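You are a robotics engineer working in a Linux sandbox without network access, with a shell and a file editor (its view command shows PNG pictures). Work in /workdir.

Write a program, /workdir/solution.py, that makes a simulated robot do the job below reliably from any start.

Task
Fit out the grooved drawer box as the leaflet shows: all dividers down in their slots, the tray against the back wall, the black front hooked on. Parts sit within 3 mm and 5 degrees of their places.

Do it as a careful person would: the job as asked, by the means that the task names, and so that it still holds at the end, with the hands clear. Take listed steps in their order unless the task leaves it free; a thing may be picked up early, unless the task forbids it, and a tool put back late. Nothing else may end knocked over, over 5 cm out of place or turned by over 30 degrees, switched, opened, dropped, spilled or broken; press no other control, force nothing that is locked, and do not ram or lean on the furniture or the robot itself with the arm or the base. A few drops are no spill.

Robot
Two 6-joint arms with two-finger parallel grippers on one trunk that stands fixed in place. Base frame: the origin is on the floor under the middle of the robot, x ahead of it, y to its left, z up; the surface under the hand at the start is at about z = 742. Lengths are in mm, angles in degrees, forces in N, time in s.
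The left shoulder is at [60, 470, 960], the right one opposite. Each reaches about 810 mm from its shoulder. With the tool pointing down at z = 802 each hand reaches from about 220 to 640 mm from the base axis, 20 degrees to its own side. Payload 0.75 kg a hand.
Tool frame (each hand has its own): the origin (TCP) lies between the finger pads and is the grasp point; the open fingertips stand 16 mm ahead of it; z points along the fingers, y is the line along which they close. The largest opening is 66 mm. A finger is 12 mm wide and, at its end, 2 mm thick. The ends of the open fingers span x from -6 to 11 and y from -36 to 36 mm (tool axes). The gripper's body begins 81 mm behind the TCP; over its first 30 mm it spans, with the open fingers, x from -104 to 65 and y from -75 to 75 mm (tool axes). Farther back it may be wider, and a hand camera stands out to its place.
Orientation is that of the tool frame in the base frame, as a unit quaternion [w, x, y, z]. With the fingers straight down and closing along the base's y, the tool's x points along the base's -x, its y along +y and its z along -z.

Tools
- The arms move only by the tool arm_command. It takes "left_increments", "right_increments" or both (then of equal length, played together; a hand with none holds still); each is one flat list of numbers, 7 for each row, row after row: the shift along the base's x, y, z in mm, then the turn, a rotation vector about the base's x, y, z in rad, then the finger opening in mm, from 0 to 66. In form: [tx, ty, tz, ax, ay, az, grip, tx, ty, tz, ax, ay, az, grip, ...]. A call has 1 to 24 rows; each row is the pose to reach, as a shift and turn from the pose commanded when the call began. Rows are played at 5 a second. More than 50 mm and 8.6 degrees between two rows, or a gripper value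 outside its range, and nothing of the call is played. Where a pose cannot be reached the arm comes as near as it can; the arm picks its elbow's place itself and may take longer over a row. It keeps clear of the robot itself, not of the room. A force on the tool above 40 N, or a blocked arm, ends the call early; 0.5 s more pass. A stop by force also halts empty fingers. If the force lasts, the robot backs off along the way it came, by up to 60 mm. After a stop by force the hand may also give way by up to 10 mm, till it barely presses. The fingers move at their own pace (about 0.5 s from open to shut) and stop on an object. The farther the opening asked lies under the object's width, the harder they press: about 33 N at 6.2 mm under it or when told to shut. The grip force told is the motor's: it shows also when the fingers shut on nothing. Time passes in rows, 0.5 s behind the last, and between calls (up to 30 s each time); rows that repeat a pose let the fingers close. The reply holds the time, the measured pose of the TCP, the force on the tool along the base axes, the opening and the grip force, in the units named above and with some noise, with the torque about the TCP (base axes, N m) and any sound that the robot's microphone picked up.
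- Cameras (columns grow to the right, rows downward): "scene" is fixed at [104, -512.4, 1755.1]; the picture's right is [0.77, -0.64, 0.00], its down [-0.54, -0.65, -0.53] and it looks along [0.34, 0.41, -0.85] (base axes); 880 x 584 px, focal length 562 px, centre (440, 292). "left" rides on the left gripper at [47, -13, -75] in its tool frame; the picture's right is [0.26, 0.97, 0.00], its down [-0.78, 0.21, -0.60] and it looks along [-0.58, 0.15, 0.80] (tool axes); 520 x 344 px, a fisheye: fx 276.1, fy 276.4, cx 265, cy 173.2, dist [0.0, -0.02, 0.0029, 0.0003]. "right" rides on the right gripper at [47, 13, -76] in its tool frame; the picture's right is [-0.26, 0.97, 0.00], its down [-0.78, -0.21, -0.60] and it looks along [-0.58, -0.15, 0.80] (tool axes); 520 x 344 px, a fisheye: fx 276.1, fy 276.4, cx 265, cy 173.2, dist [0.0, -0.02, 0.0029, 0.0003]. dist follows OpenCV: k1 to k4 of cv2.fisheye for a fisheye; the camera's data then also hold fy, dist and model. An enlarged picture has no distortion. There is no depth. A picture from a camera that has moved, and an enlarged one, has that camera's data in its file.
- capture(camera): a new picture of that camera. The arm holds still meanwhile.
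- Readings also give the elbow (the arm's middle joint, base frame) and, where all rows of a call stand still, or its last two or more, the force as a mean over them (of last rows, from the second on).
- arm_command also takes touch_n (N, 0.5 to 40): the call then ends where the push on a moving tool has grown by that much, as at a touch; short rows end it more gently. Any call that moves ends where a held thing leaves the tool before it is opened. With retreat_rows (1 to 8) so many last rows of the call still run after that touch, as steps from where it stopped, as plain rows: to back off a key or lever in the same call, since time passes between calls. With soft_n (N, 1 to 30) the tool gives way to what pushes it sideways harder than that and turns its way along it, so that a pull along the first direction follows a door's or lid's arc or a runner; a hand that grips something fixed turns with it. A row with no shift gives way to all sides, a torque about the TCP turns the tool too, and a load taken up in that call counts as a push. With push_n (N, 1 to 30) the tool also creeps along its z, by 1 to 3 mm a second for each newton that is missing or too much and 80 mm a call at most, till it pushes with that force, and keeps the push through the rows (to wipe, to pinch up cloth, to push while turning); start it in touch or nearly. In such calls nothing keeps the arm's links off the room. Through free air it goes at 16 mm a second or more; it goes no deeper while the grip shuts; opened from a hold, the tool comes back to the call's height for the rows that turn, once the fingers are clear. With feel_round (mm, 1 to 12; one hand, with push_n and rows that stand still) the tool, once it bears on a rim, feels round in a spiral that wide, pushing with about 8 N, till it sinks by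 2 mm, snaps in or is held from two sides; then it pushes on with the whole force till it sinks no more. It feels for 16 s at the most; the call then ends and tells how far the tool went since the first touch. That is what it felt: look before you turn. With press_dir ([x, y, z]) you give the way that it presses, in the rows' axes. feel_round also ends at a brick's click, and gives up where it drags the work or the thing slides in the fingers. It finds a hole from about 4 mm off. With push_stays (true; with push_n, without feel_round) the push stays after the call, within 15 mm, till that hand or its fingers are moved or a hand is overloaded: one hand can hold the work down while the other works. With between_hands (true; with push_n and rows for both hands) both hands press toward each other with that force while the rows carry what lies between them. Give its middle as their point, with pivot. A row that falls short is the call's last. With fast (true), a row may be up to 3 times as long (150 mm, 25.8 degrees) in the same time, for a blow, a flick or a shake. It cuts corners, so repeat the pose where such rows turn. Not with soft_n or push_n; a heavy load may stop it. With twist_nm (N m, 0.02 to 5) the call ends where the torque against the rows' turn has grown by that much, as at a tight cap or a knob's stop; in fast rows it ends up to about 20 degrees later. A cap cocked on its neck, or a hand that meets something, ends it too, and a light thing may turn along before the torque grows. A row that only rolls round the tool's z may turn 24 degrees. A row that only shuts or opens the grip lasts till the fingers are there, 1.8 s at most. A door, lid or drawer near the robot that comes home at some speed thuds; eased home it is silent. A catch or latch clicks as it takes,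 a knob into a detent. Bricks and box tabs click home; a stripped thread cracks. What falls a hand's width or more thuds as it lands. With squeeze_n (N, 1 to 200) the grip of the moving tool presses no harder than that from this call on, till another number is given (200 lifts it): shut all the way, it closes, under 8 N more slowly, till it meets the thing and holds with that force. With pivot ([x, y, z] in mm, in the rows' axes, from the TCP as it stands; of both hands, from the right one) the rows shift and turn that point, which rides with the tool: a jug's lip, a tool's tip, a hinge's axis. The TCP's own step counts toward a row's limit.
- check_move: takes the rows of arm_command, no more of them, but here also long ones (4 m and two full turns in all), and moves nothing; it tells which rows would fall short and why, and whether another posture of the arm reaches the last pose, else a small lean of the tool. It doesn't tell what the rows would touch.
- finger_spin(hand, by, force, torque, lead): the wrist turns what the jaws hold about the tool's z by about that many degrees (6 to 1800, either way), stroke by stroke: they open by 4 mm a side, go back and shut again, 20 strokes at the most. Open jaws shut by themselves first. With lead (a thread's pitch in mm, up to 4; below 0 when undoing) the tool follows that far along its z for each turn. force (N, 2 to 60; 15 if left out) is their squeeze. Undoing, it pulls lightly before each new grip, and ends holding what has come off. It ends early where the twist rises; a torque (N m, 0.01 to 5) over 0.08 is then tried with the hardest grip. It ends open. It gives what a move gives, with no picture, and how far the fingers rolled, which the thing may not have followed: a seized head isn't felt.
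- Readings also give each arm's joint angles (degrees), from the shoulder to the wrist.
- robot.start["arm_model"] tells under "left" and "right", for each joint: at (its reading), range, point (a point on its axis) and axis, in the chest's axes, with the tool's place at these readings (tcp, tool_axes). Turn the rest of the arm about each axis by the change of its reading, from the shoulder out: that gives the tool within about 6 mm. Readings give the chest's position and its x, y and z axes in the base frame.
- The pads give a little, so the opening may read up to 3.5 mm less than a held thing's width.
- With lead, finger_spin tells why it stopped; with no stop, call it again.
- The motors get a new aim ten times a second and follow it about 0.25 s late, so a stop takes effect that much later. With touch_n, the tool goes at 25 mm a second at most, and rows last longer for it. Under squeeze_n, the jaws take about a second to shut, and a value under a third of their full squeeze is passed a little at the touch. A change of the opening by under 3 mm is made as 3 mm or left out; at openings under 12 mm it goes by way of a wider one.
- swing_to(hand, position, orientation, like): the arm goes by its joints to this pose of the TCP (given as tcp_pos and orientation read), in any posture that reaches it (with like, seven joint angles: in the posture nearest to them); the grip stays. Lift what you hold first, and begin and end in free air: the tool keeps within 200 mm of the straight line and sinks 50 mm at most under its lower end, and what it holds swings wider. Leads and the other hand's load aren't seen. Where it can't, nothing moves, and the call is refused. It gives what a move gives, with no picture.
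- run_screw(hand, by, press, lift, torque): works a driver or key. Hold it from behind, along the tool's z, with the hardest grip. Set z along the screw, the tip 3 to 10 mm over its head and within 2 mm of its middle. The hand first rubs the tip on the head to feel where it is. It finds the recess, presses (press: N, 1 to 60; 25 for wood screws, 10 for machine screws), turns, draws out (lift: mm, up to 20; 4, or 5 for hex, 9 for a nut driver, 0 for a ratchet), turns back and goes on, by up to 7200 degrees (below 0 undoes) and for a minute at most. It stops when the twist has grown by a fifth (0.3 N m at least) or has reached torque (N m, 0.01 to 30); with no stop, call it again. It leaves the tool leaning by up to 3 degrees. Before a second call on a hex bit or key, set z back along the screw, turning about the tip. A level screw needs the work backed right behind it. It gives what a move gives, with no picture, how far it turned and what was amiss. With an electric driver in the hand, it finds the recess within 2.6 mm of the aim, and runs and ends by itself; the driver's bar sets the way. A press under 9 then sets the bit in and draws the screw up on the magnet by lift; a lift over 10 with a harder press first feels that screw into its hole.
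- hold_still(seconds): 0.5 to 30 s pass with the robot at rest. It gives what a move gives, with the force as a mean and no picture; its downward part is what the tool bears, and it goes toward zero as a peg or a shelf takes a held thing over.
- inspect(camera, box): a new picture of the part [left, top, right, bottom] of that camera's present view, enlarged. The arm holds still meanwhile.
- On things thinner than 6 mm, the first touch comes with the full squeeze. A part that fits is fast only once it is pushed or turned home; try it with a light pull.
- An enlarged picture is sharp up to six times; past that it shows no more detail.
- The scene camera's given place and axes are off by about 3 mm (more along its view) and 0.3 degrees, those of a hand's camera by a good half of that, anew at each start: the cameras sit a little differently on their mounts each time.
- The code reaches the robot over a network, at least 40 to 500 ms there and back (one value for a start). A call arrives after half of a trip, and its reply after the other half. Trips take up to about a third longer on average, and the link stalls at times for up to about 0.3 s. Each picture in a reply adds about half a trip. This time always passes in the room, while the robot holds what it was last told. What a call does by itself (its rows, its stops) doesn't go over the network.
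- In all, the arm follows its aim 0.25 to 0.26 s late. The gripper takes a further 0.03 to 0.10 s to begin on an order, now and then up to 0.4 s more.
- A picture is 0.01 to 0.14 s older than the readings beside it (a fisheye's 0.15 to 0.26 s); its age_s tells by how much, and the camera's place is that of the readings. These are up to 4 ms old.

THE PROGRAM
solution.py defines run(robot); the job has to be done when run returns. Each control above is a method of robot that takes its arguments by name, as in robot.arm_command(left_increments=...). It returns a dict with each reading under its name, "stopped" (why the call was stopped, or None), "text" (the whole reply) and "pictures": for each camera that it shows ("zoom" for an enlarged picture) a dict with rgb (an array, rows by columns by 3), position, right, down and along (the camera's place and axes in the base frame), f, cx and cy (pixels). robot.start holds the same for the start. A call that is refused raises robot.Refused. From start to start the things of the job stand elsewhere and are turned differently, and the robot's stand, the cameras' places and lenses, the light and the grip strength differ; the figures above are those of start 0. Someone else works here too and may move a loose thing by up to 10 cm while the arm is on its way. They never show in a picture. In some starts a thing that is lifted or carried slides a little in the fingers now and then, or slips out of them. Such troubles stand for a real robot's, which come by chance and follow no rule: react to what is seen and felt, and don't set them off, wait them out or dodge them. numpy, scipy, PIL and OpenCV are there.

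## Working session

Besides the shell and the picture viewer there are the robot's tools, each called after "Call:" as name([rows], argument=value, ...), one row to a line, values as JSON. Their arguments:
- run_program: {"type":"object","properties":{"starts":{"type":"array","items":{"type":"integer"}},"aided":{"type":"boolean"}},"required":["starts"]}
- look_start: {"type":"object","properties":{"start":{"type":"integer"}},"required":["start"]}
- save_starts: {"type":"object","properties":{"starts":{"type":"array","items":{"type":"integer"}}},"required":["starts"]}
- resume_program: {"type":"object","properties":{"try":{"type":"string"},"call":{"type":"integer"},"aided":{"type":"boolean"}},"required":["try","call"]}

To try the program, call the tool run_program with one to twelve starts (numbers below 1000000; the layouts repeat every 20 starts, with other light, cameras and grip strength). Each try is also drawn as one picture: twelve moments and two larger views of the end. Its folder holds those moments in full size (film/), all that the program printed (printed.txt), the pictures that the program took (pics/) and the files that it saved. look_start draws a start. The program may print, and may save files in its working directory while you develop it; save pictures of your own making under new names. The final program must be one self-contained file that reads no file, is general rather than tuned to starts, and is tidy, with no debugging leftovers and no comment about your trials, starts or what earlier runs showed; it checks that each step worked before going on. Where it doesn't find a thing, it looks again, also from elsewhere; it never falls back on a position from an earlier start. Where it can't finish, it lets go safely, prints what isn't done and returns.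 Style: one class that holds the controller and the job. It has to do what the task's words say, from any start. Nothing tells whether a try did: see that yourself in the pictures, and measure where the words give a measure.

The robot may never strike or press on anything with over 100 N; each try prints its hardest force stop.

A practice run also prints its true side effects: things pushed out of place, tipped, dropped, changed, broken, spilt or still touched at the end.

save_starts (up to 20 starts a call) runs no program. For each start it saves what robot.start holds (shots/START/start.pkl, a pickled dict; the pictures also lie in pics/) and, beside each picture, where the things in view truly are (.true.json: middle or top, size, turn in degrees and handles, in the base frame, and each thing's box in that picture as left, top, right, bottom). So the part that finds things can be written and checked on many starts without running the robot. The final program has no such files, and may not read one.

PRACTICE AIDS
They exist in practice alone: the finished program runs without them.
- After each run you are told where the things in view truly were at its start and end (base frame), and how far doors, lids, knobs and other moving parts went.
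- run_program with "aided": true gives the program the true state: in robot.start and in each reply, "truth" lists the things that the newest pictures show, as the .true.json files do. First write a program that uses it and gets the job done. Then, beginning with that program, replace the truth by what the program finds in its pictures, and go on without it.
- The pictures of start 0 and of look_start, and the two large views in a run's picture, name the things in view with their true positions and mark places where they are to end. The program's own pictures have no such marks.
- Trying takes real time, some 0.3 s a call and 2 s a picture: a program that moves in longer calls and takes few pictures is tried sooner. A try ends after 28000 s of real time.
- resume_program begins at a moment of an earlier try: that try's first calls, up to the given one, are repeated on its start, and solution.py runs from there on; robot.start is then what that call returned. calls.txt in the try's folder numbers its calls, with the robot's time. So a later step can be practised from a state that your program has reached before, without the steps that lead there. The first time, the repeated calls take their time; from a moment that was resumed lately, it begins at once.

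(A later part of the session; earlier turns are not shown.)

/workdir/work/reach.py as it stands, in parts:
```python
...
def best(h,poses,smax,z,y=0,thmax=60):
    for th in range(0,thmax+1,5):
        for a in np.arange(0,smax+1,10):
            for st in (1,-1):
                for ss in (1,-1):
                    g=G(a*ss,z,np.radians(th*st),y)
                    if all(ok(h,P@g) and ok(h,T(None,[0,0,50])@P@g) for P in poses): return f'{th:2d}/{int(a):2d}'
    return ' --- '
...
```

View /tmp/m254.png

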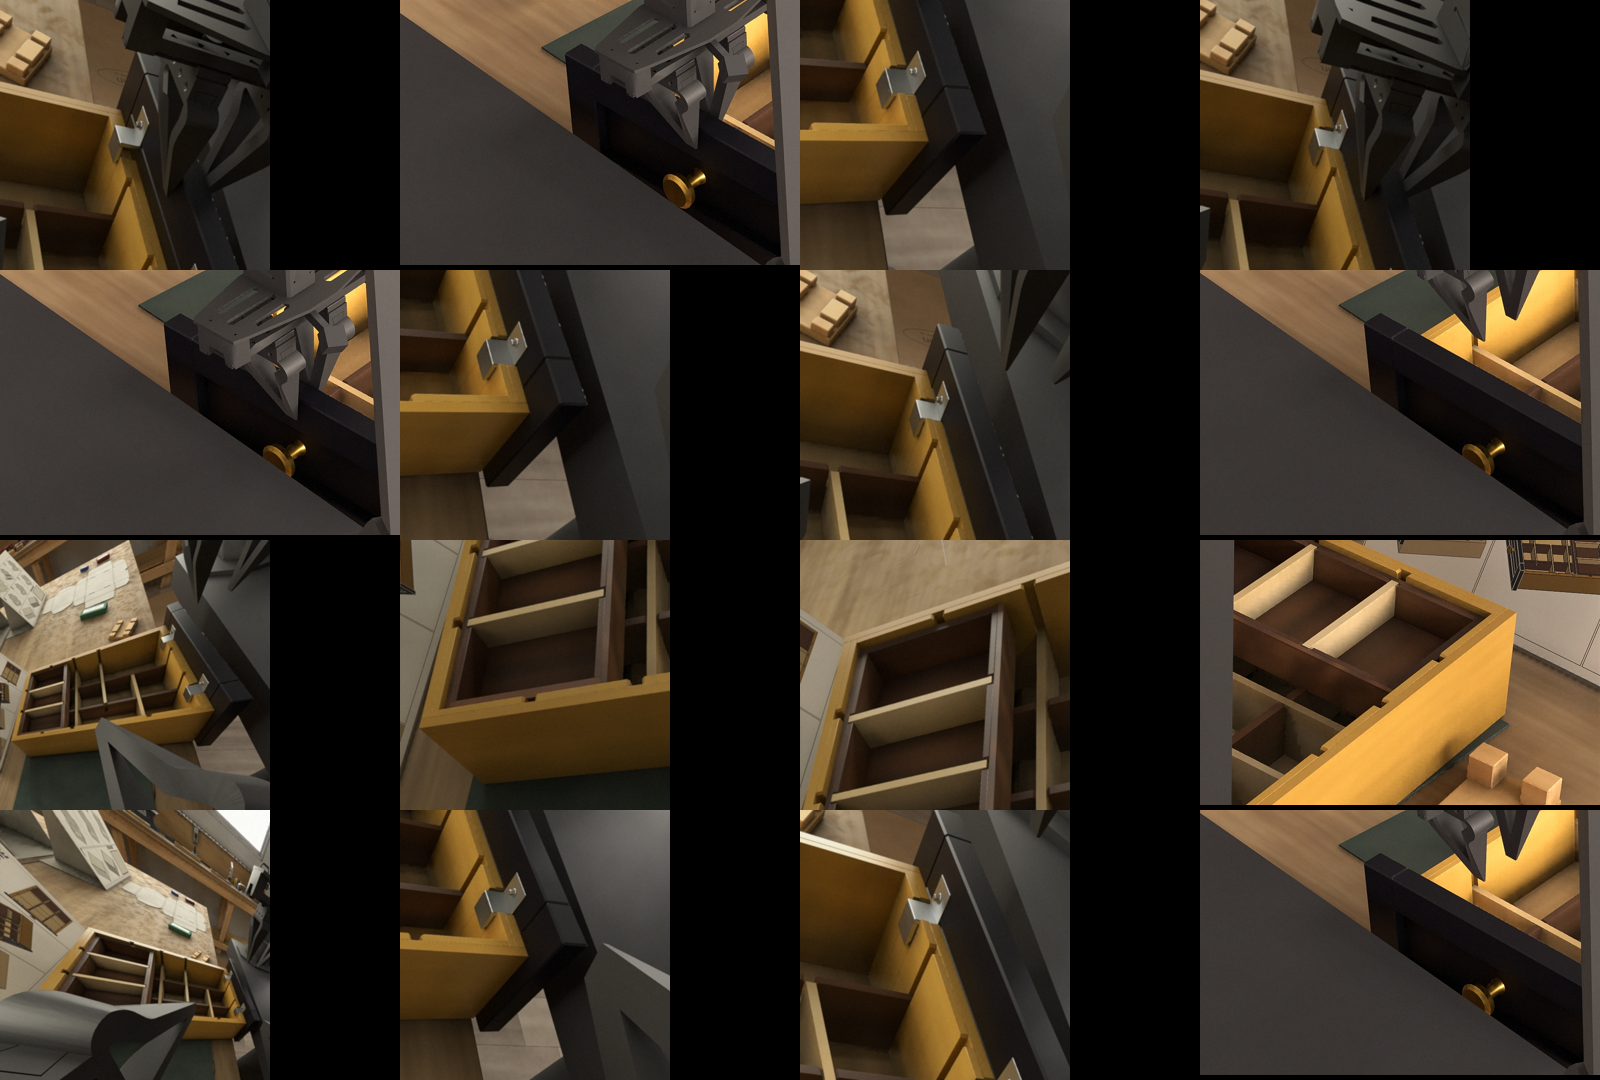

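```bash
cd /workdir/work; cat > off44.py <<'E'
import numpy as np
R={
253:[(402,50,104),('L',438,58,-76),('C',378,143,-166),('S',450,28,14),('L',366,40,-76),('C',394,81,-166),('S',386,-54,-166),('T',376,151,104),('D',342,142,-76),('D',410,160,-76),('F',447,-128,104)],
254:[(411,-157,4),('L',413,-194,4),('C',506,-150,-86),('S',382,-200,-85),('L',408,-120,4),('C',443,-154,-86),('S',312,-124,94),('T',515,-149,4),('D',519,-184,4),('F',229,-170,4)],
255:[(428,-119,-55),('L',398,-140,-55),('C',483,-197,35),('S',376,-116,-145),('L',458,-97,-55),('C',446,-145,35),('S',407,-17,35),('T',488,-204,-55),('D',460,-225,-55),('D',518,-184,-55),('F',323,31,-55)],
256:[(392,-76,169),('L',399,-39,-11),('C',298,-58,-101),('S',431,-42,79),('L',386,-112,-11),('C',361,-70,-101),('S',479,-134,-101),('T',289,-57,-11),('D',296,-22,169),('D',282,-91,169),('F',572,-109,169)],
257:[(411,-88,-64),('L',378,-104,-64),('C',453,-174,26),('S',361,-77,-154),('L',445,-72,-64),('C',425,-117,26),('S',406,16,26),('T',457,-181,116),('D',489,-166,-64),('D',427,-197,-64),('F',331,76,-64)],
258:[(401,-70,159),('L',414,-35,-21),('C',311,-36,-111),('S',445,-44,69),('L',388,-105,-21),('C',371,-59,-111),('S',476,-142,-111),('T',303,-32,-21),('D',316,1,-21),('D',290,-65,-21),('F',572,-135,159)],
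259:[(399,-49,157),('L',413,-15,-23),('C',311,-11,-113),('S',444,-25,66),('L',384,-83,-23),('C',369,-37,-113),('S',471,-125,-113),('T',303,-9,-23),('D',316,22,-23),('D',289,-41,-24),('F',568,-121,157)],
260:[(413,-93,-1),('L',412,-130,0),('C',509,-94,89),('S',381,-133,-91),('L',414,-56,-1),('C',445,-93,89),('S',317,-51,89),('T',517,-93,180),('D',517,-128,0),('D',518,-58,179),('F',231,-91,-1)],
262:[(464,-81,-67),('L',431,-96,-67),('C',502,-170,23),('S',415,-68,-157),('L',498,-67,-67),('C',477,-111,23),('S',464,23,23),('T',506,-177,-67),('D',474,-190,113),('D',539,-162,113),('F',393,88,-67)],
272:[(459,-58,2),('L',461,-95,-177),('C',555,-53,-87),('S',429,-101,-87),('L',457,-21,-177),('C',492,-57,-87),('S',361,-22,92),('T',564,-52,2),('D',565,-87,-178),('D',563,-17,-178),('F',276,-66,2)],
292:[(471,-69,2),('L',472,-106,-178),('C',567,-66,-88),('S',440,-110,-88),('L',469,-32,-178),('C',503,-68,-88),('S',373,-32,91),('T',575,-65,1),('D',576,-100,-178),('D',575,-30,-179),('F',288,-74,2)],
261:[(421,-59,6),('L',424,-96,-174),('C',516,-49,-84),('S',393,-103,-84),('L',417,-22,-174),('C',452,-56,-84),('S',321,-29,96),('T',525,-47,6),('D',529,-82,-174),('D',522,-12,6),('F',239,-77,6)],
}
G={'L':[(0,36.7),(0,-36.7)],'C':[(96,0),(32,0)],'S':[(-32,-40.4),(-96,40.4)],'T':[(105,0)],'D':[(105,35),(105,-35)],'F':[(-182.6,0)]}
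for s,r in R.items():
    x,y,a=r[0]; best=None
    for da in np.linspace(-.5,.5,11):
        c,n=np.cos(np.radians(a+da)),np.sin(np.radians(a+da)); out=[]
        for k,px,py,t in r[1:]:
            p=np.array([c*(px-x)+n*(py-y),-n*(px-x)+c*(py-y)])
            d=min((p-g for g in G[k]),key=np.linalg.norm); out.append((k,d,(t-a+45)%90-45))
        sc=sum(d@d for _,d,_ in out)
        if best is None or sc<best[0]: best=sc,out
    print(s,' '.join(f"{k}{np.linalg.norm(d):.1f}" for k,d,_ in best[1]),'maxturn',max(abs(t) for *_,t in best[1]))
E
python3 off44.py
```

```text
253 L1.2 C0.3 S1.4 L1.0 C0.1 S1.1 T0.7 D1.1 D0.4 F1.1 maxturn 0
254 L0.8 C0.7 S0.4 L0.5 C0.7 S0.4 T0.8 D0.8 F0.4 maxturn 1
255 L0.1 C0.6 S0.5 L0.9 C0.4 S1.2 T1.0 D0.3 D1.3 F0.6 maxturn 0
256 L1.0 C0.5 S0.2 L0.8 C0.5 S0.6 T0.4 D0.8 D0.4 F0.8 maxturn 0
257 L0.2 C0.3 S0.4 L1.1 C0.3 S1.0 T1.3 D1.0 D1.4 F0.3 maxturn 0
258 L0.8 C0.6 S0.4 L0.8 C0.5 S0.2 T0.4 D0.8 D0.4 F0.7 maxturn 0
259 L0.3 C0.8 S0.8 L0.7 C0.7 S1.6 T1.1 D2.1 D0.7 F1.2 maxturn 1
260 L0.7 C0.2 S0.4 L0.7 C0.3 S0.8 T1.4 D1.1 D1.0 F0.7 maxturn 1
262 L0.9 C0.8 S0.9 L0.6 C0.7 S0.9 T0.6 D1.4 D2.1 F1.8 maxturn 0
272 L0.5 C0.8 S1.3 L0.5 C1.1 S0.4 T1.4 D1.5 D1.6 F0.6 maxturn 1
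292 L0.4 C0.2 S0.6 L0.8 C0.1 S0.7 T1.1 D1.2 D0.6 F1.2 maxturn 1
261 L1.0 C0.5 S0.6 L0.5 C0.9 S0.3 T0.9 D0.7 D1.1 F1.5 maxturn 0
```

View /workdir/runs/044_start272/film.png

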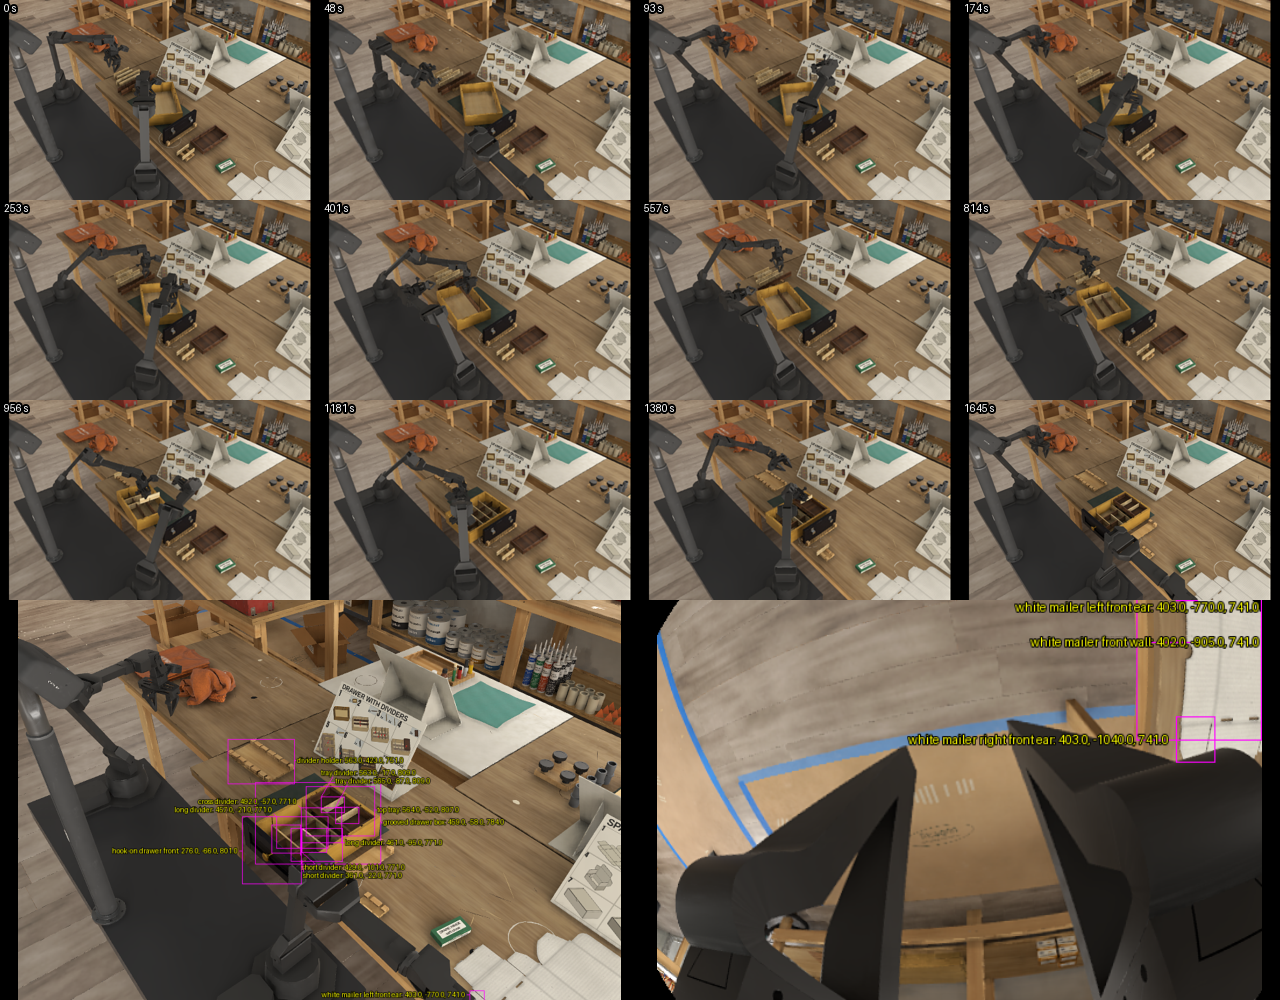

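Call:
run_program(starts=[263,264,265,266,267,268,269,270,271,312,275,278], aided=false)

```text
start 263: the program ran to its end; ended at 1600 s after 894 calls; force stops 0; side effects: none; picture: runs/045_start263/film.png
truly, at the start (base frame, mm): grooved drawer box middle [491.0, -2.0, 784.0], turned -173.0 degrees; long divider middle [493.0, 236.0, 769.0], turned 9.0 degrees; cross divider middle [481.0, 319.0, 769.0], turned 9.0 degrees; short divider middle [468.0, 402.0, 769.0], turned 9.0 degrees; long divider middle [487.0, 278.0, 769.0], turned 9.0 degrees; cross divider middle [474.0, 361.0, 769.0], turned 9.0 degrees; short divider middle [462.0, 444.0, 769.0], turned 9.0 degrees; top tray middle [558.0, -384.0, 755.0], turned -93.0 degrees; tray divider middle [353.0, -406.0, 761.0], turned -6.0 degrees; tray divider middle [349.0, -450.0, 761.0], turned -6.0 degrees; hook-on drawer front middle [457.0, -274.0, 805.0], turned -90.0 degrees; divider holder middle [478.0, 340.0, 751.0], turned -81.0 degrees; front holder middle [457.0, -275.0, 754.0], turned -90.0 degrees; small holder middle [351.0, -428.0, 747.0], turned -96.0 degrees
truly, at the end (base frame, mm): grooved drawer box middle [390.0, -39.0, 784.0], turned 167.0 degrees; long divider middle [398.0, -2.0, 771.0], turned -13.0 degrees; cross divider middle [297.0, -17.0, 771.0], turned -103.0 degrees; short divider middle [430.0, -6.0, 771.0], turned 77.0 degrees; long divider middle [382.0, -75.0, 771.0], turned -13.0 degrees; cross divider middle [359.0, -32.0, 771.0], turned -103.0 degrees; short divider middle [475.0, -99.0, 771.0], turned -102.0 degrees; top tray middle [288.0, -16.0, 807.0], turned -13.0 degrees; tray divider middle [280.0, -50.0, 809.0],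 turned -13.0 degrees; tray divider middle [295.0, 18.0, 809.0], turned -13.0 degrees; hook-on drawer front middle [569.0, -78.0, 801.0], turned 167.0 degrees; white mailer left front ear middle [353.0, -820.0, 741.0], turned to -0.0 degrees (shut 90.0, open 0.0); white mailer front wall middle [352.0, -955.0, 741.0], turned to 0.0 degrees (shut 90.0, open 0.0); divider holder middle [477.0, 340.0, 751.0], turned -81.0 degrees
truly, parts that move: white mailer left inner wall turns from 90 (shut) to 0 (open) degrees: 0 at the start, 0 to 0 on the way, 0 at the end; white mailer left wall top turns from 90 (shut) to 0 (open) degrees: 0 at the start, 0 to 0 on the way, 0 at the end; white mailer left front ear turns from 90 (shut) to 0 (open) degrees: -0 at the start, -0 to -0 on the way, -0 at the end; white mailer front wall turns from 90 (shut) to 0 (open) degrees: 0 at the start, 0 to 0 on the way, 0 at the end; white mailer left outer wall turns from 90 (shut) to 0 (open) degrees: 0 at the start, 0 to 0 on the way, 0 at the end; white mailer right front ear turns from 90 (shut) to 0 (open) degrees: -0 at the start, -0 to -0 on the way, -0 at the end; white mailer left back ear turns from 90 (shut) to 0 (open) degrees: 0 at the start, 0 to 0 on the way, 0 at the end
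All parts are fitted.

start 264: the program ran to its end; ended at 1507 s after 783 calls; force stops 0; side effects: none; picture: runs/045_start264/film.png
truly, at the start (base frame, mm): grooved drawer box middle [506.0, 45.0, 784.0], turned 170.0 degrees; long divider middle [477.0, 249.0, 769.0], turned -9.0 degrees; cross divider middle [490.0, 331.0, 769.0], turned -9.0 degrees; short divider middle [504.0, 414.0, 769.0], turned -9.0 degrees; long divider middle [483.0, 290.0, 769.0], turned -9.0 degrees; cross divider middle [497.0, 373.0, 769.0], turned -9.0 degrees; short divider middle [511.0, 456.0, 769.0], turned -9.0 degrees; top tray middle [554.0, -450.0, 755.0], turned -84.0 degrees; tray divider middle [348.0, -388.0, 761.0], turned 1.0 degrees; tray divider middle [348.0, -432.0, 761.0], turned 1.0 degrees; hook-on drawer front middle [485.0, -306.0, 805.0], turned -89.0 degrees; divider holder middle [494.0, 352.0, 751.0], turned -99.0 degrees; front holder middle [485.0, -307.0, 754.0], turned -89.0 degrees; small holder middle [348.0, -410.0, 747.0], turned -89.0 degrees
truly, at the end (base frame, mm): grooved drawer box middle [415.0, -45.0, 784.0], turned 162.0 degrees; long divider middle [426.0, -10.0, 771.0], turned -18.0 degrees; cross divider middle [324.0, -15.0, 771.0], turned -108.0 degrees; short divider middle [458.0, -17.0, 771.0], turned 72.0 degrees; long divider middle [403.0, -81.0, 771.0], turned -18.0 degrees; cross divider middle [385.0, -35.0, 771.0], turned -108.0 degrees; short divider middle [493.0, -114.0, 771.0], turned -109.0 degrees; top tray middle [315.0, -13.0, 807.0], turned -18.0 degrees; tray divider middle [326.0, 20.0, 809.0], turned -18.0 degrees; tray divider middle [303.0, -47.0, 809.0], turned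 -18.0 degrees; hook-on drawer front middle [588.0, -103.0, 801.0], turned 162.0 degrees; divider holder middle [494.0, 352.0, 751.0], turned -99.0 degrees; white mailer left front ear middle [353.0, -820.0, 741.0], turned to -0.0 degrees (shut 90.0, open 0.0)
truly, parts that move: white mailer left inner wall turns from 90 (shut) to 0 (open) degrees: 0 at the start, 0 to 0 on the way, 0 at the end; white mailer left front ear turns from 90 (shut) to 0 (open) degrees: -0 at the start, -0 to -0 on the way, -0 at the end; white mailer left wall top turns from 90 (shut) to 0 (open) degrees: 0 at the start, 0 to 0 on the way, 0 at the end; white mailer left outer wall turns from 90 (shut) to 0 (open) degrees: 0 at the start, 0 to 0 on the way, 0 at the end; white mailer front wall turns from 90 (shut) to 0 (open) degrees: 0 at the start, 0 to 0 on the way, 0 at the end
All parts are fitted.

start 265: the program ran to its end; ended at 1659 s after 807 calls; force stops 0; side effects: none; picture: runs/045_start265/film.png
truly, at the start (base frame, mm): grooved drawer box middle [437.0, -45.0, 784.0], turned -177.0 degrees; long divider middle [514.0, 208.0, 769.0], turned 2.0 degrees; cross divider middle [511.0, 292.0, 769.0], turned 2.0 degrees; short divider middle [508.0, 376.0, 769.0], turned 2.0 degrees; long divider middle [513.0, 250.0, 769.0], turned 2.0 degrees; cross divider middle [509.0, 334.0, 769.0], turned 2.0 degrees; short divider middle [506.0, 418.0, 769.0], turned 2.0 degrees; top tray middle [529.0, -500.0, 755.0], turned -76.0 degrees; tray divider middle [336.0, -422.0, 761.0], turned -31.0 degrees; tray divider middle [314.0, -460.0, 761.0], turned -31.0 degrees; hook-on drawer front middle [548.0, -338.0, 805.0], turned -96.0 degrees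; front holder middle [548.0, -339.0, 754.0], turned -96.0 degrees; small holder middle [325.0, -441.0, 747.0], turned -121.0 degrees; divider holder middle [510.0, 313.0, 751.0], turned -88.0 degrees
truly, at the end (base frame, mm): grooved drawer box middle [367.0, -69.0, 784.0], turned 103.0 degrees; long divider middle [403.0, -61.0, 771.0], turned -77.0 degrees; cross divider middle [345.0, 24.0, 771.0], turned -167.0 degrees; short divider middle [413.0, -92.0, 771.0], turned 13.0 degrees; long divider middle [330.0, -78.0, 771.0], turned -77.0 degrees; cross divider middle [359.0, -38.0, 771.0], turned -168.0 degrees; short divider middle [348.0, -172.0, 771.0], turned -168.0 degrees; top tray middle [345.0, 33.0, 807.0], turned -77.0 degrees; tray divider middle [311.0, 26.0, 809.0], turned 103.0 degrees; tray divider middle [379.0, 42.0, 809.0], turned -78.0 degrees; hook-on drawer front middle [407.0, -247.0, 801.0], turned 103.0 degrees; small holder middle [326.0, -440.0, 747.0], turned -121.0 degrees; spare hinge pack middle [420.0, -685.0, 750.0], turned -10.0 degrees; white mailer left inner wall middle [400.0, -796.0, 741.0], turned to 0.0 degrees (shut 90.0, open 0.0); white mailer left wall top middle [400.0, -830.0, 741.0], turned to 0.0 degrees (shut 90.0, open 0.0); white mailer left front ear middle [303.0, -870.0, 741.0], turned to -0.0 degrees (shut 90.0, open 0.0)
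truly, parts that move: white mailer left inner wall turns from 90 (shut) to 0 (open) degrees: 0 at the start, 0 to 0 on the way, 0 at the end; white mailer left wall top turns from 90 (shut) to 0 (open) degrees: 0 at the start, 0 to 0 on the way, 0 at the end; white mailer left front ear turns from 90 (shut) to 0 (open) degrees: -0 at the start, -0 to -0 on the way, -0 at the end
The long divider 1 slipped out of the fingers.
The short divider 2 slipped out of the fingers.
All parts are fitted.

start 266: the program ran to its end; ended at 1515 s after 772 calls; force stops 0; side effects: none; picture: runs/045_start266/film.png
truly, at the start (base frame, mm): grooved drawer box middle [495.0, -35.0, 784.0], turned -90.0 degrees; long divider middle [542.0, 225.0, 769.0], turned -2.0 degrees; cross divider middle [544.0, 309.0, 769.0], turned -2.0 degrees; short divider middle [546.0, 393.0, 769.0], turned -2.0 degrees; long divider middle [543.0, 267.0, 769.0], turned -2.0 degrees; cross divider middle [545.0, 351.0, 769.0], turned -2.0 degrees; short divider middle [547.0, 435.0, 769.0], turned -2.0 degrees; top tray middle [567.0, -452.0, 755.0], turned -84.0 degrees; tray divider middle [349.0, -395.0, 761.0], turned 18.0 degrees; tray divider middle [363.0, -437.0, 761.0], turned 18.0 degrees; hook-on drawer front middle [498.0, -303.0, 805.0], turned -92.0 degrees; front holder middle [498.0, -304.0, 754.0], turned -92.0 degrees; small holder middle [356.0, -416.0, 747.0], turned -72.0 degrees
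truly, at the end (base frame, mm): grooved drawer box middle [434.0, -41.0, 784.0], turned -24.0 degrees; long divider middle [419.0, -75.0, 771.0], turned -24.0 degrees; cross divider middle [522.0, -80.0, 771.0], turned 66.0 degrees; short divider middle [389.0, -65.0, 771.0], turned -114.0 degrees; long divider middle [449.0, -7.0, 771.0], turned -24.0 degrees; cross divider middle [464.0, -54.0, 771.0], turned 66.0 degrees; short divider middle [363.0, 35.0, 771.0], turned 66.0 degrees; top tray middle [530.0, -83.0, 807.0], turned -24.0 degrees; tray divider middle [544.0, -51.0, 809.0], turned 156.0 degrees; tray divider middle [516.0, -115.0, 809.0], turned 157.0 degrees; hook-on drawer front middle [267.0, 33.0, 801.0], turned -24.0 degrees; white mailer left front ear middle [353.0, -820.0, 741.0], turned to -0.0 degrees (shut 90.0, open 0.0); spare hinge pack middle [470.0, -635.0, 750.0], turned -10.0 degrees; small holder middle [356.0, -416.0, 747.0], turned -72.0 degrees; white mailer front wall middle [352.0, -955.0, 741.0], turned to 0.0 degrees (shut 90.0, open 0.0)
truly, parts that move: white mailer left inner wall turns from 90 (shut) to 0 (open) degrees: 0 at the start, 0 to 0 on the way, 0 at the end; white mailer left front ear turns from 90 (shut) to 0 (open) degrees: -0 at the start, -0 to -0 on the way, -0 at the end; white mailer left wall top turns from 90 (shut) to 0 (open) degrees: 0 at the start, 0 to 0 on the way, 0 at the end; white mailer front wall turns from 90 (shut) to 0 (open) degrees: 0 at the start, 0 to 0 on the way, 0 at the end
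All parts are fitted.

start 267: the program ran to its end; ended at 2090 s after 1076 calls; force stops 1, the hardest at 40 N; side effects: none; picture: runs/045_start267/film.png
truly, at the start (base frame, mm): grooved drawer box middle [446.0, -140.0, 784.0], turned -177.0 degrees; long divider middle [468.0, 214.0, 769.0], turned 1.0 degrees; cross divider middle [466.0, 298.0, 769.0], turned 1.0 degrees; short divider middle [465.0, 382.0, 769.0], turned 1.0 degrees; long divider middle [467.0, 256.0, 769.0], turned 1.0 degrees; cross divider middle [465.0, 340.0, 769.0], turned 1.0 degrees; short divider middle [464.0, 424.0, 769.0], turned 1.0 degrees; top tray middle [567.0, -466.0, 755.0], turned -98.0 degrees; tray divider middle [337.0, -469.0, 761.0], turned -18.0 degrees; tray divider middle [324.0, -511.0, 761.0], turned -18.0 degrees; hook-on drawer front middle [492.0, -345.0, 805.0], turned -91.0 degrees; front holder middle [492.0, -346.0, 754.0], turned -91.0 degrees; divider holder middle [466.0, 319.0, 751.0], turned -89.0 degrees; small holder middle [330.0, -490.0, 747.0], turned -108.0 degrees
truly, at the end (base frame, mm): grooved drawer box middle [381.0, -156.0, 784.0], turned 179.0 degrees; long divider middle [383.0, -119.0, 771.0], turned -1.0 degrees; cross divider middle [286.0, -154.0, 771.0], turned -91.0 degrees; short divider middle [415.0, -116.0, 771.0], turned 89.0 degrees; long divider middle [382.0, -193.0, 771.0], turned -1.0 degrees; cross divider middle [350.0, -155.0, 771.0], turned -91.0 degrees; short divider middle [477.0, -198.0, 771.0], turned -91.0 degrees; top tray middle [277.0, -153.0, 807.0], turned -1.0 degrees; tray divider middle [277.0, -117.0, 809.0], turned -1.0 degrees; tray divider middle [276.0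, -187.0, 809.0], turned -1.0 degrees; hook-on drawer front middle [564.0, -159.0, 801.0], turned 179.0 degrees; white mailer left front ear middle [303.0, -870.0, 741.0], turned to -0.0 degrees (shut 90.0, open 0.0); white mailer front wall middle [302.0, -1005.0, 741.0], turned to 0.0 degrees (shut 90.0, open 0.0); white mailer left outer wall middle [400.0, -865.0, 741.0], turned to 0.0 degrees (shut 90.0, open 0.0); white mailer left wall top middle [400.0, -830.0, 741.0], turned to 0.0 degrees (shut 90.0, open 0.0); white mailer left inner wall middle [400.0, -796.0, 741.0], turned to 0.0 degrees (shut 90.0, open 0.0)
truly, parts that move: white mailer left inner wall turns from 90 (shut) to 0 (open) degrees: 0 at the start, 0 to 0 on the way, 0 at the end; white mailer left wall top turns from 90 (shut) to 0 (open) degrees: 0 at the start, 0 to 0 on the way, 0 at the end; white mailer left front ear turns from 90 (shut) to 0 (open) degrees: -0 at the start, -0 to -0 on the way, -0 at the end; white mailer front wall turns from 90 (shut) to 0 (open) degrees: 0 at the start, 0 to 0 on the way, 0 at the end; white mailer left outer wall turns from 90 (shut) to 0 (open) degrees: 0 at the start, 0 to 0 on the way, 0 at the end; white mailer left back ear turns from 90 (shut) to 0 (open) degrees: 0 at the start, 0 to 0 on the way, 0 at the end
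All parts are fitted.

start 268: the program ran to its end; ended at 1602 s after 851 calls; force stops 0; side effects: none; picture: runs/045_start268/film.png
truly, at the start (base frame, mm): grooved drawer box middle [496.0, -34.0, 784.0], turned 63.0 degrees; long divider middle [460.0, 256.0, 769.0], turned -11.0 degrees; cross divider middle [476.0, 339.0, 769.0], turned -11.0 degrees; short divider middle [493.0, 421.0, 769.0], turned -11.0 degrees; long divider middle [468.0, 297.0, 769.0], turned -11.0 degrees; cross divider middle [484.0, 380.0, 769.0], turned -11.0 degrees; short divider middle [501.0, 462.0, 769.0], turned -11.0 degrees; top tray middle [647.0, -432.0, 755.0], turned -98.0 degrees; tray divider middle [380.0, -354.0, 761.0], turned 24.0 degrees; tray divider middle [397.0, -394.0, 761.0], turned 24.0 degrees; hook-on drawer front middle [593.0, -294.0, 805.0], turned -90.0 degrees; divider holder middle [480.0, 359.0, 751.0], turned -101.0 degrees; small holder middle [389.0, -374.0, 747.0], turned -66.0 degrees
truly, at the end (base frame, mm): grooved drawer box middle [413.0, -78.0, 784.0], turned -62.0 degrees; long divider middle [381.0, -96.0, 771.0], turned 118.0 degrees; cross divider middle [458.0, -163.0, 771.0], turned 28.0 degrees; short divider middle [362.0, -69.0, 771.0], turned -152.0 degrees; long divider middle [446.0, -60.0, 771.0], turned 118.0 degrees; cross divider middle [428.0, -107.0, 771.0], turned 28.0 degrees; short divider middle [404.0, 26.0, 771.0], turned 28.0 degrees; top tray middle [462.0, -171.0, 807.0], turned 118.0 degrees; tray divider middle [494.0, -155.0, 809.0], turned 117.0 degrees; tray divider middle [431.0, -187.0, 809.0], turned 118.0 degrees; hook-on drawer front middle [329.0, 84.0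, 801.0], turned -62.0 degrees; white mailer left front ear middle [353.0, -820.0, 741.0], turned to -0.0 degrees (shut 90.0, open 0.0); spare hinge pack middle [470.0, -635.0, 750.0], turned -10.0 degrees; divider holder middle [480.0, 359.0, 751.0], turned -101.0 degrees; small holder middle [389.0, -374.0, 747.0], turned -66.0 degrees
truly, parts that move: white mailer left inner wall turns from 90 (shut) to 0 (open) degrees: 0 at the start, 0 to 0 on the way, 0 at the end; white mailer left front ear turns from 90 (shut) to 0 (open) degrees: -0 at the start, -0 to -0 on the way, -0 at the end; white mailer left wall top turns from 90 (shut) to 0 (open) degrees: 0 at the start, 0 to 0 on the way, 0 at the end; white mailer left outer wall turns from 90 (shut) to 0 (open) degrees: 0 at the start, 0 to 0 on the way, 0 at the end; white mailer left back ear turns from 90 (shut) to 0 (open) degrees: 0 at the start, 0 to 0 on the way, 0 at the end
The cross divider 2 slipped out of the fingers.
All parts are fitted.

start 269: the program ran to its end; ended at 2035 s after 974 calls; force stops 0; side effects: none; picture: runs/045_start269/film.png
truly, at the start (base frame, mm): grooved drawer box middle [445.0, -35.0, 784.0], turned -90.0 degrees; long divider middle [508.0, 235.0, 769.0], turned -6.0 degrees; cross divider middle [518.0, 319.0, 769.0], turned -6.0 degrees; short divider middle [527.0, 402.0, 769.0], turned -6.0 degrees; long divider middle [513.0, 277.0, 769.0], turned -6.0 degrees; cross divider middle [523.0, 361.0, 769.0], turned -6.0 degrees; short divider middle [532.0, 444.0, 769.0], turned -6.0 degrees; top tray middle [538.0, -448.0, 755.0], turned -113.0 degrees; tray divider middle [323.0, -362.0, 761.0], turned 3.0 degrees; tray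 divider middle [325.0, -406.0, 761.0], turned 3.0 degrees; hook-on drawer front middle [432.0, -273.0, 805.0], turned -92.0 degrees; front holder middle [432.0, -274.0, 754.0], turned -92.0 degrees; small holder middle [324.0, -384.0, 747.0], turned -87.0 degrees; drawer leaflet middle [709.0, -90.0, 873.0], turned -90.0 degrees; divider holder middle [520.0, 340.0, 751.0], turned -96.0 degrees
truly, at the end (base frame, mm): grooved drawer box middle [401.0, -56.0, 784.0], turned 172.0 degrees; long divider middle [406.0, -19.0, 771.0], turned 172.0 degrees; cross divider middle [306.0, -42.0, 771.0], turned -98.0 degrees; short divider middle [438.0, -20.0, 771.0], turned 82.0 degrees; long divider middle [396.0, -92.0, 771.0], turned 172.0 degrees; cross divider middle [370.0, -51.0, 771.0], turned -98.0 degrees; short divider middle [491.0, -109.0, 771.0], turned -98.0 degrees; top tray middle [297.0, -40.0, 807.0], turned -8.0 degrees; tray divider middle [302.0, -5.0, 809.0], turned -8.0 degrees; tray divider middle [292.0, -74.0, 809.0], turned -8.0 degrees; hook-on drawer front middle [582.0, -81.0, 801.0], turned 172.0 degrees; white mailer left front ear middle [303.0, -820.0, 741.0], turned to -0.0 degrees (shut 90.0, open 0.0); white mailer front wall middle [302.0, -955.0, 741.0], turned to 0.0 degrees (shut 90.0, open 0.0); white mailer left outer wall middle [400.0, -815.0, 741.0], turned to 0.0 degrees (shut 90.0, open 0.0); white mailer middle [400.0, -955.0, 741.0], turned -90.0 degrees; white mailer left wall top middle [400.0, -780.0, 741.0], turned to 0.0 degrees (shut 90.0, open 0.0)
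truly, parts that move: white mailer left inner wall turns from 90 (shut) to 0 (open) degrees: 0 at the start, 0 to 0 on the way, 0 at the end; white mailer left wall top turns from 90 (shut) to 0 (open) degrees: 0 at the start, 0 to 0 on the way, 0 at the end; white mailer left front ear turns from 90 (shut) to 0 (open) degrees: -0 at the start, -0 to -0 on the way, -0 at the end; white mailer front wall turns from 90 (shut) to 0 (open) degrees: 0 at the start, 0 to 0 on the way, 0 at the end; white mailer left outer wall turns from 90 (shut) to 0 (open) degrees: 0 at the start, 0 to 0 on the way, 0 at the end; white mailer right front ear turns from 90 (shut) to 0 (open) degrees: -0 at the start, -0 to -0 on the way, -0 at the end; white mailer left back ear turns from 90 (shut) to 0 (open) degrees: 0 at the start, 0 to 0 on the way, 0 at the end
All parts are fitted.

start 270: the program ran to its end; ended at 1393 s after 741 calls; force stops 0; side effects: none; picture: runs/045_start270/film.png
truly, at the start (base frame, mm): grooved drawer box middle [446.0, 59.0, 784.0], turned 5.0 degrees; long divider middle [421.0, 253.0, 769.0], turned 5.0 degrees; cross divider middle [414.0, 337.0, 769.0], turned 5.0 degrees; short divider middle [407.0, 420.0, 769.0], turned 5.0 degrees; long divider middle [417.0, 295.0, 769.0], turned 5.0 degrees; cross divider middle [410.0, 379.0, 769.0], turned 5.0 degrees; short divider middle [404.0, 462.0, 769.0], turned 5.0 degrees; top tray middle [557.0, -410.0, 755.0], turned -87.0 degrees; tray divider middle [378.0, -388.0, 761.0], turned -20.0 degrees; tray divider middle [362.0, -429.0, 761.0], turned -20.0 degrees; hook-on drawer front middle [408.0, -283.0, 805.0], turned -93.0 degrees; divider holder middle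 [412.0, 358.0, 751.0], turned -85.0 degrees; front holder middle [408.0, -284.0, 754.0], turned -93.0 degrees; drawer leaflet middle [749.0, -54.0, 873.0], turned -89.0 degrees; small holder middle [370.0, -408.0, 747.0], turned -110.0 degrees
truly, at the end (base frame, mm): grooved drawer box middle [395.0, -62.0, 784.0], turned 166.0 degrees; long divider middle [404.0, -26.0, 771.0], turned 166.0 degrees; cross divider middle [302.0, -39.0, 771.0], turned 76.0 degrees; short divider middle [436.0, -30.0, 771.0], turned 76.0 degrees; long divider middle [387.0, -98.0, 771.0], turned 166.0 degrees; cross divider middle [364.0, -55.0, 771.0], turned 76.0 degrees; short divider middle [480.0, -124.0, 771.0], turned -104.0 degrees; top tray middle [294.0, -38.0, 807.0], turned -14.0 degrees; tray divider middle [286.0, -71.0, 809.0], turned -14.0 degrees; tray divider middle [302.0, -4.0, 809.0], turned -14.0 degrees; hook-on drawer front middle [573.0, -106.0, 801.0], turned 166.0 degrees; divider holder middle [412.0, 357.0, 751.0], turned -85.0 degrees; front holder middle [408.0, -285.0, 754.0], turned -93.0 degrees
truly, parts that move: white mailer left inner wall turns from 90 (shut) to 0 (open) degrees: 0 at the start, 0 to 0 on the way, 0 at the end; white mailer left wall top turns from 90 (shut) to 0 (open) degrees: 0 at the start, 0 to 0 on the way, 0 at the end
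All parts are fitted.

start 271: the program ran to its end; ended at 1386 s after 747 calls; force stops 0; side effects: none; picture: runs/045_start271/film.png
truly, at the start (base frame, mm): grooved drawer box middle [476.0, -121.0, 784.0], turned -86.0 degrees; long divider middle [447.0, 155.0, 769.0], turned 14.0 degrees; cross divider middle [427.0, 236.0, 769.0], turned 14.0 degrees; short divider middle [406.0, 318.0, 769.0], turned 14.0 degrees; long divider middle [437.0, 196.0, 769.0], turned 14.0 degrees; cross divider middle [417.0, 277.0, 769.0], turned 14.0 degrees; short divider middle [396.0, 359.0, 769.0], turned 14.0 degrees; top tray middle [540.0, -530.0, 755.0], turned -108.0 degrees; tray divider middle [299.0, -538.0, 761.0], turned 36.0 degrees; tray divider middle [325.0, -574.0, 761.0], turned 36.0 degrees; hook-on drawer front middle [443.0, -386.0, 805.0], turned -88.0 degrees; divider holder middle [422.0, 257.0, 751.0], turned -76.0 degrees; front holder middle [443.0, -387.0, 754.0], turned -88.0 degrees; drawer leaflet middle [747.0, -107.0, 873.0], turned -89.0 degrees
truly, at the end (base frame, mm): grooved drawer box middle [400.0, -144.0, 784.0], turned 167.0 degrees; long divider middle [409.0, -108.0, 771.0], turned -13.0 degrees; cross divider middle [307.0, -122.0, 771.0], turned -103.0 degrees; short divider middle [441.0, -112.0, 771.0], turned 77.0 degrees; long divider middle [392.0, -180.0, 771.0], turned -13.0 degrees; cross divider middle [369.0, -137.0, 771.0], turned -103.0 degrees; short divider middle [485.0, -206.0, 771.0], turned -104.0 degrees; top tray middle [298.0, -119.0, 807.0], turned -13.0 degrees; tray divider middle [291.0, -153.0, 809.0], turned 167.0 degrees; tray divider middle [307.0, -85.0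, 809.0], turned 167.0 degrees; hook-on drawer front middle [579.0, -185.0, 801.0], turned 167.0 degrees; small holder middle [315.0, -559.0, 747.0], turned -54.0 degrees; spare hinge pack middle [420.0, -735.0, 750.0], turned -10.0 degrees; divider holder middle [422.0, 256.0, 751.0], turned -76.0 degrees
truly, parts that move: white mailer left inner wall turns from 90 (shut) to 0 (open) degrees: 0 at the start, 0 to 0 on the way, 0 at the end; white mailer left front ear turns from 90 (shut) to 0 (open) degrees: -0 at the start, -0 to -0 on the way, -0 at the end; white mailer left wall top turns from 90 (shut) to 0 (open) degrees: 0 at the start, 0 to 0 on the way, 0 at the end; white mailer left outer wall turns from 90 (shut) to 0 (open) degrees: 0 at the start, 0 to 0 on the way, 0 at the end
All parts are fitted.

start 312: the program ran to its end; ended at 1868 s after 880 calls; force stops 0; side effects: none; picture: runs/045_start312/film.png
truly, at the start (base frame, mm): grooved drawer box middle [550.0, 35.0, 784.0], turned 60.0 degrees; long divider middle [572.0, 319.0, 769.0], turned 5.0 degrees; cross divider middle [565.0, 403.0, 769.0], turned 5.0 degrees; short divider middle [558.0, 486.0, 769.0], turned 5.0 degrees; long divider middle [568.0, 361.0, 769.0], turned 5.0 degrees; cross divider middle [562.0, 445.0, 769.0], turned 5.0 degrees; short divider middle [555.0, 528.0, 769.0], turned 5.0 degrees; top tray middle [593.0, -394.0, 755.0], turned -91.0 degrees; tray divider middle [405.0, -358.0, 761.0], turned 3.0 degrees; tray divider middle [408.0, -402.0, 761.0], turned 3.0 degrees; hook-on drawer front middle [489.0, -236.0, 805.0], turned -88.0 degrees; divider holder middle [563.0, 424.0, 751.0], turned -85.0 degrees; front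 holder middle [489.0, -237.0, 754.0], turned -88.0 degrees
truly, at the end (base frame, mm): grooved drawer box middle [471.0, -69.0, 784.0], turned 2.0 degrees; long divider middle [472.0, -106.0, 771.0], turned -178.0 degrees; cross divider middle [567.0, -66.0, 771.0], turned -88.0 degrees; short divider middle [440.0, -111.0, 771.0], turned -88.0 degrees; long divider middle [470.0, -32.0, 771.0], turned -178.0 degrees; cross divider middle [503.0, -68.0, 771.0], turned -88.0 degrees; short divider middle [373.0, -32.0, 771.0], turned 92.0 degrees; top tray middle [575.0, -65.0, 807.0], turned 2.0 degrees; tray divider middle [576.0, -100.0, 809.0], turned -178.0 degrees; tray divider middle [574.0, -31.0, 809.0], turned -178.0 degrees; hook-on drawer front middle [288.0, -74.0, 801.0], turned 2.0 degrees; small holder middle [406.0, -380.0, 747.0], turned -87.0 degrees; spare hinge pack middle [520.0, -585.0, 750.0], turned -10.0 degrees; white mailer left front ear middle [403.0, -770.0, 741.0], turned to -0.0 degrees (shut 90.0, open 0.0); white mailer left inner wall middle [500.0, -696.0, 741.0], turned to 0.0 degrees (shut 90.0, open 0.0); white mailer left wall top middle [500.0, -730.0, 741.0], turned to 0.0 degrees (shut 90.0, open 0.0)
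truly, parts that move: white mailer left inner wall turns from 90 (shut) to 0 (open) degrees: 0 at the start, 0 to 0 on the way, 0 at the end; white mailer left front ear turns from 90 (shut) to 0 (open) degrees: -0 at the start, -0 to -0 on the way, -0 at the end; white mailer left wall top turns from 90 (shut) to 0 (open) degrees: 0 at the start, 0 to 0 on the way, 0 at the end
The long divider 2 slipped out of the fingers.
The long divider 2 slipped out of the fingers.
The short divider 1 slipped out of the fingers.
All parts are fitted.

start 275: the program ran to its end; ended at 1948 s after 834 calls; force stops 0; side effects: none; picture: runs/045_start275/film.png
truly, at the start (base frame, mm): grooved drawer box middle [517.0, -114.0, 784.0], turned -175.0 degrees; long divider middle [577.0, 163.0, 769.0], turned -4.0 degrees; cross divider middle [583.0, 246.0, 769.0], turned -4.0 degrees; short divider middle [588.0, 330.0, 769.0], turned -4.0 degrees; long divider middle [580.0, 205.0, 769.0], turned -4.0 degrees; cross divider middle [586.0, 288.0, 769.0], turned -4.0 degrees; short divider middle [591.0, 372.0, 769.0], turned -4.0 degrees; top tray middle [635.0, -517.0, 755.0], turned -94.0 degrees; tray divider middle [432.0, -526.0, 761.0], turned -29.0 degrees; tray divider middle [411.0, -564.0, 761.0], turned -29.0 degrees; hook-on drawer front middle [484.0, -386.0, 805.0], turned -93.0 degrees; front holder middle [484.0, -386.0, 754.0], turned -93.0 degrees; divider holder middle [584.0, 267.0, 751.0], turned -94.0 degrees
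truly, at the end (base frame, mm): grooved drawer box middle [417.0, -103.0, 784.0], turned -65.0 degrees; long divider middle [384.0, -119.0, 771.0], turned -64.0 degrees; cross divider middle [459.0, -190.0, 771.0], turned 26.0 degrees; short divider middle [367.0, -92.0, 771.0], turned -155.0 degrees; long divider middle [451.0, -87.0, 771.0], turned -64.0 degrees; cross divider middle [431.0, -132.0, 771.0], turned 26.0 degrees; short divider middle [412.0, 1.0, 771.0], turned 26.0 degrees; top tray middle [462.0, -198.0, 807.0], turned 115.0 degrees; tray divider middle [493.0, -183.0, 809.0], turned -65.0 degrees; tray divider middle [430.0, -213.0, 809.0], turned -65.0 degrees; hook-on drawer front middle [338.0, 62.0, 801.0], turned -64.0 degrees; small holder middle [421.0, -545.0, 747.0], turned -119.0 degrees; spare hinge pack middle [470.0, -735.0, 750.0], turned -10.0 degrees; front holder middle [484.0, -388.0, 754.0], turned -93.0 degrees; white mailer left inner wall middle [450.0, -846.0, 741.0], turned to 0.0 degrees (shut 90.0, open 0.0)
truly, parts that move: white mailer left inner wall turns from 90 (shut) to 0 (open) degrees: 0 at the start, 0 to 0 on the way, 0 at the end; white mailer left wall top turns from 90 (shut) to 0 (open) degrees: 0 at the start, 0 to 0 on the way, 0 at the end
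All parts are fitted.

start 278: the program ran to its end; ended at 1749 s after 810 calls; force stops 0; side effects: none; picture: runs/045_start278/film.png
truly, at the start (base frame, mm): grooved drawer box middle [448.0, -3.0, 784.0], turned -173.0 degrees; long divider middle [453.0, 216.0, 769.0], turned -3.0 degrees; cross divider middle [457.0, 300.0, 769.0], turned -3.0 degrees; short divider middle [461.0, 384.0, 769.0], turned -3.0 degrees; long divider middle [455.0, 258.0, 769.0], turned -3.0 degrees; cross divider middle [459.0, 342.0, 769.0], turned -3.0 degrees; short divider middle [463.0, 426.0, 769.0], turned -3.0 degrees; top tray middle [510.0, -486.0, 755.0], turned -86.0 degrees; tray divider middle [322.0, -435.0, 761.0], turned -21.0 degrees; tray divider middle [306.0, -476.0, 761.0], turned -21.0 degrees; hook-on drawer front middle [495.0, -341.0, 805.0], turned -83.0 degrees; front holder middle [495.0, -342.0, 754.0], turned -83.0 degrees; divider holder middle [458.0, 321.0, 751.0], turned -93.0 degrees
truly, at the end (base frame, mm): grooved drawer box middle [398.0, -74.0, 784.0], turned 159.0 degrees; long divider middle [412.0, -39.0, 771.0], turned -21.0 degrees; cross divider middle [309.0, -40.0, 771.0], turned -111.0 degrees; short divider middle [442.0, -48.0, 771.0], turned 69.0 degrees; long divider middle [385.0, -108.0, 771.0], turned -21.0 degrees; cross divider middle [368.0, -63.0, 771.0], turned -111.0 degrees; short divider middle [473.0, -146.0, 771.0], turned -111.0 degrees; top tray middle [301.0, -35.0, 807.0], turned -21.0 degrees; tray divider middle [288.0, -67.0, 809.0], turned -21.0 degrees; tray divider middle [314.0, -2.0, 809.0], turned -21.0 degrees; hook-on drawer front middle [569.0, -140.0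, 801.0], turned 159.0 degrees; white mailer left front ear middle [303.0, -870.0, 741.0], turned to -0.0 degrees (shut 90.0, open 0.0); divider holder middle [458.0, 321.0, 751.0], turned -93.0 degrees; small holder middle [314.0, -456.0, 747.0], turned -111.0 degrees; spare hinge pack middle [420.0, -685.0, 750.0], turned -10.0 degrees; white mailer left inner wall middle [400.0, -796.0, 741.0], turned to 0.0 degrees (shut 90.0, open 0.0)
truly, parts that move: white mailer left inner wall turns from 90 (shut) to 0 (open) degrees: 0 at the start, 0 to 0 on the way, 0 at the end; white mailer left wall top turns from 90 (shut) to 0 (open) degrees: 0 at the start, 0 to 0 on the way, 0 at the end; white mailer left front ear turns from 90 (shut) to 0 (open) degrees: -0 at the start, -0 to -0 on the way, -0 at the end; white mailer left outer wall turns from 90 (shut) to 0 (open) degrees: 0 at the start, 0 to 0 on the way, 0 at the end; white mailer left back ear turns from 90 (shut) to 0 (open) degrees: 0 at the start, 0 to 0 on the way, 0 at the end
All parts are fitted.
```

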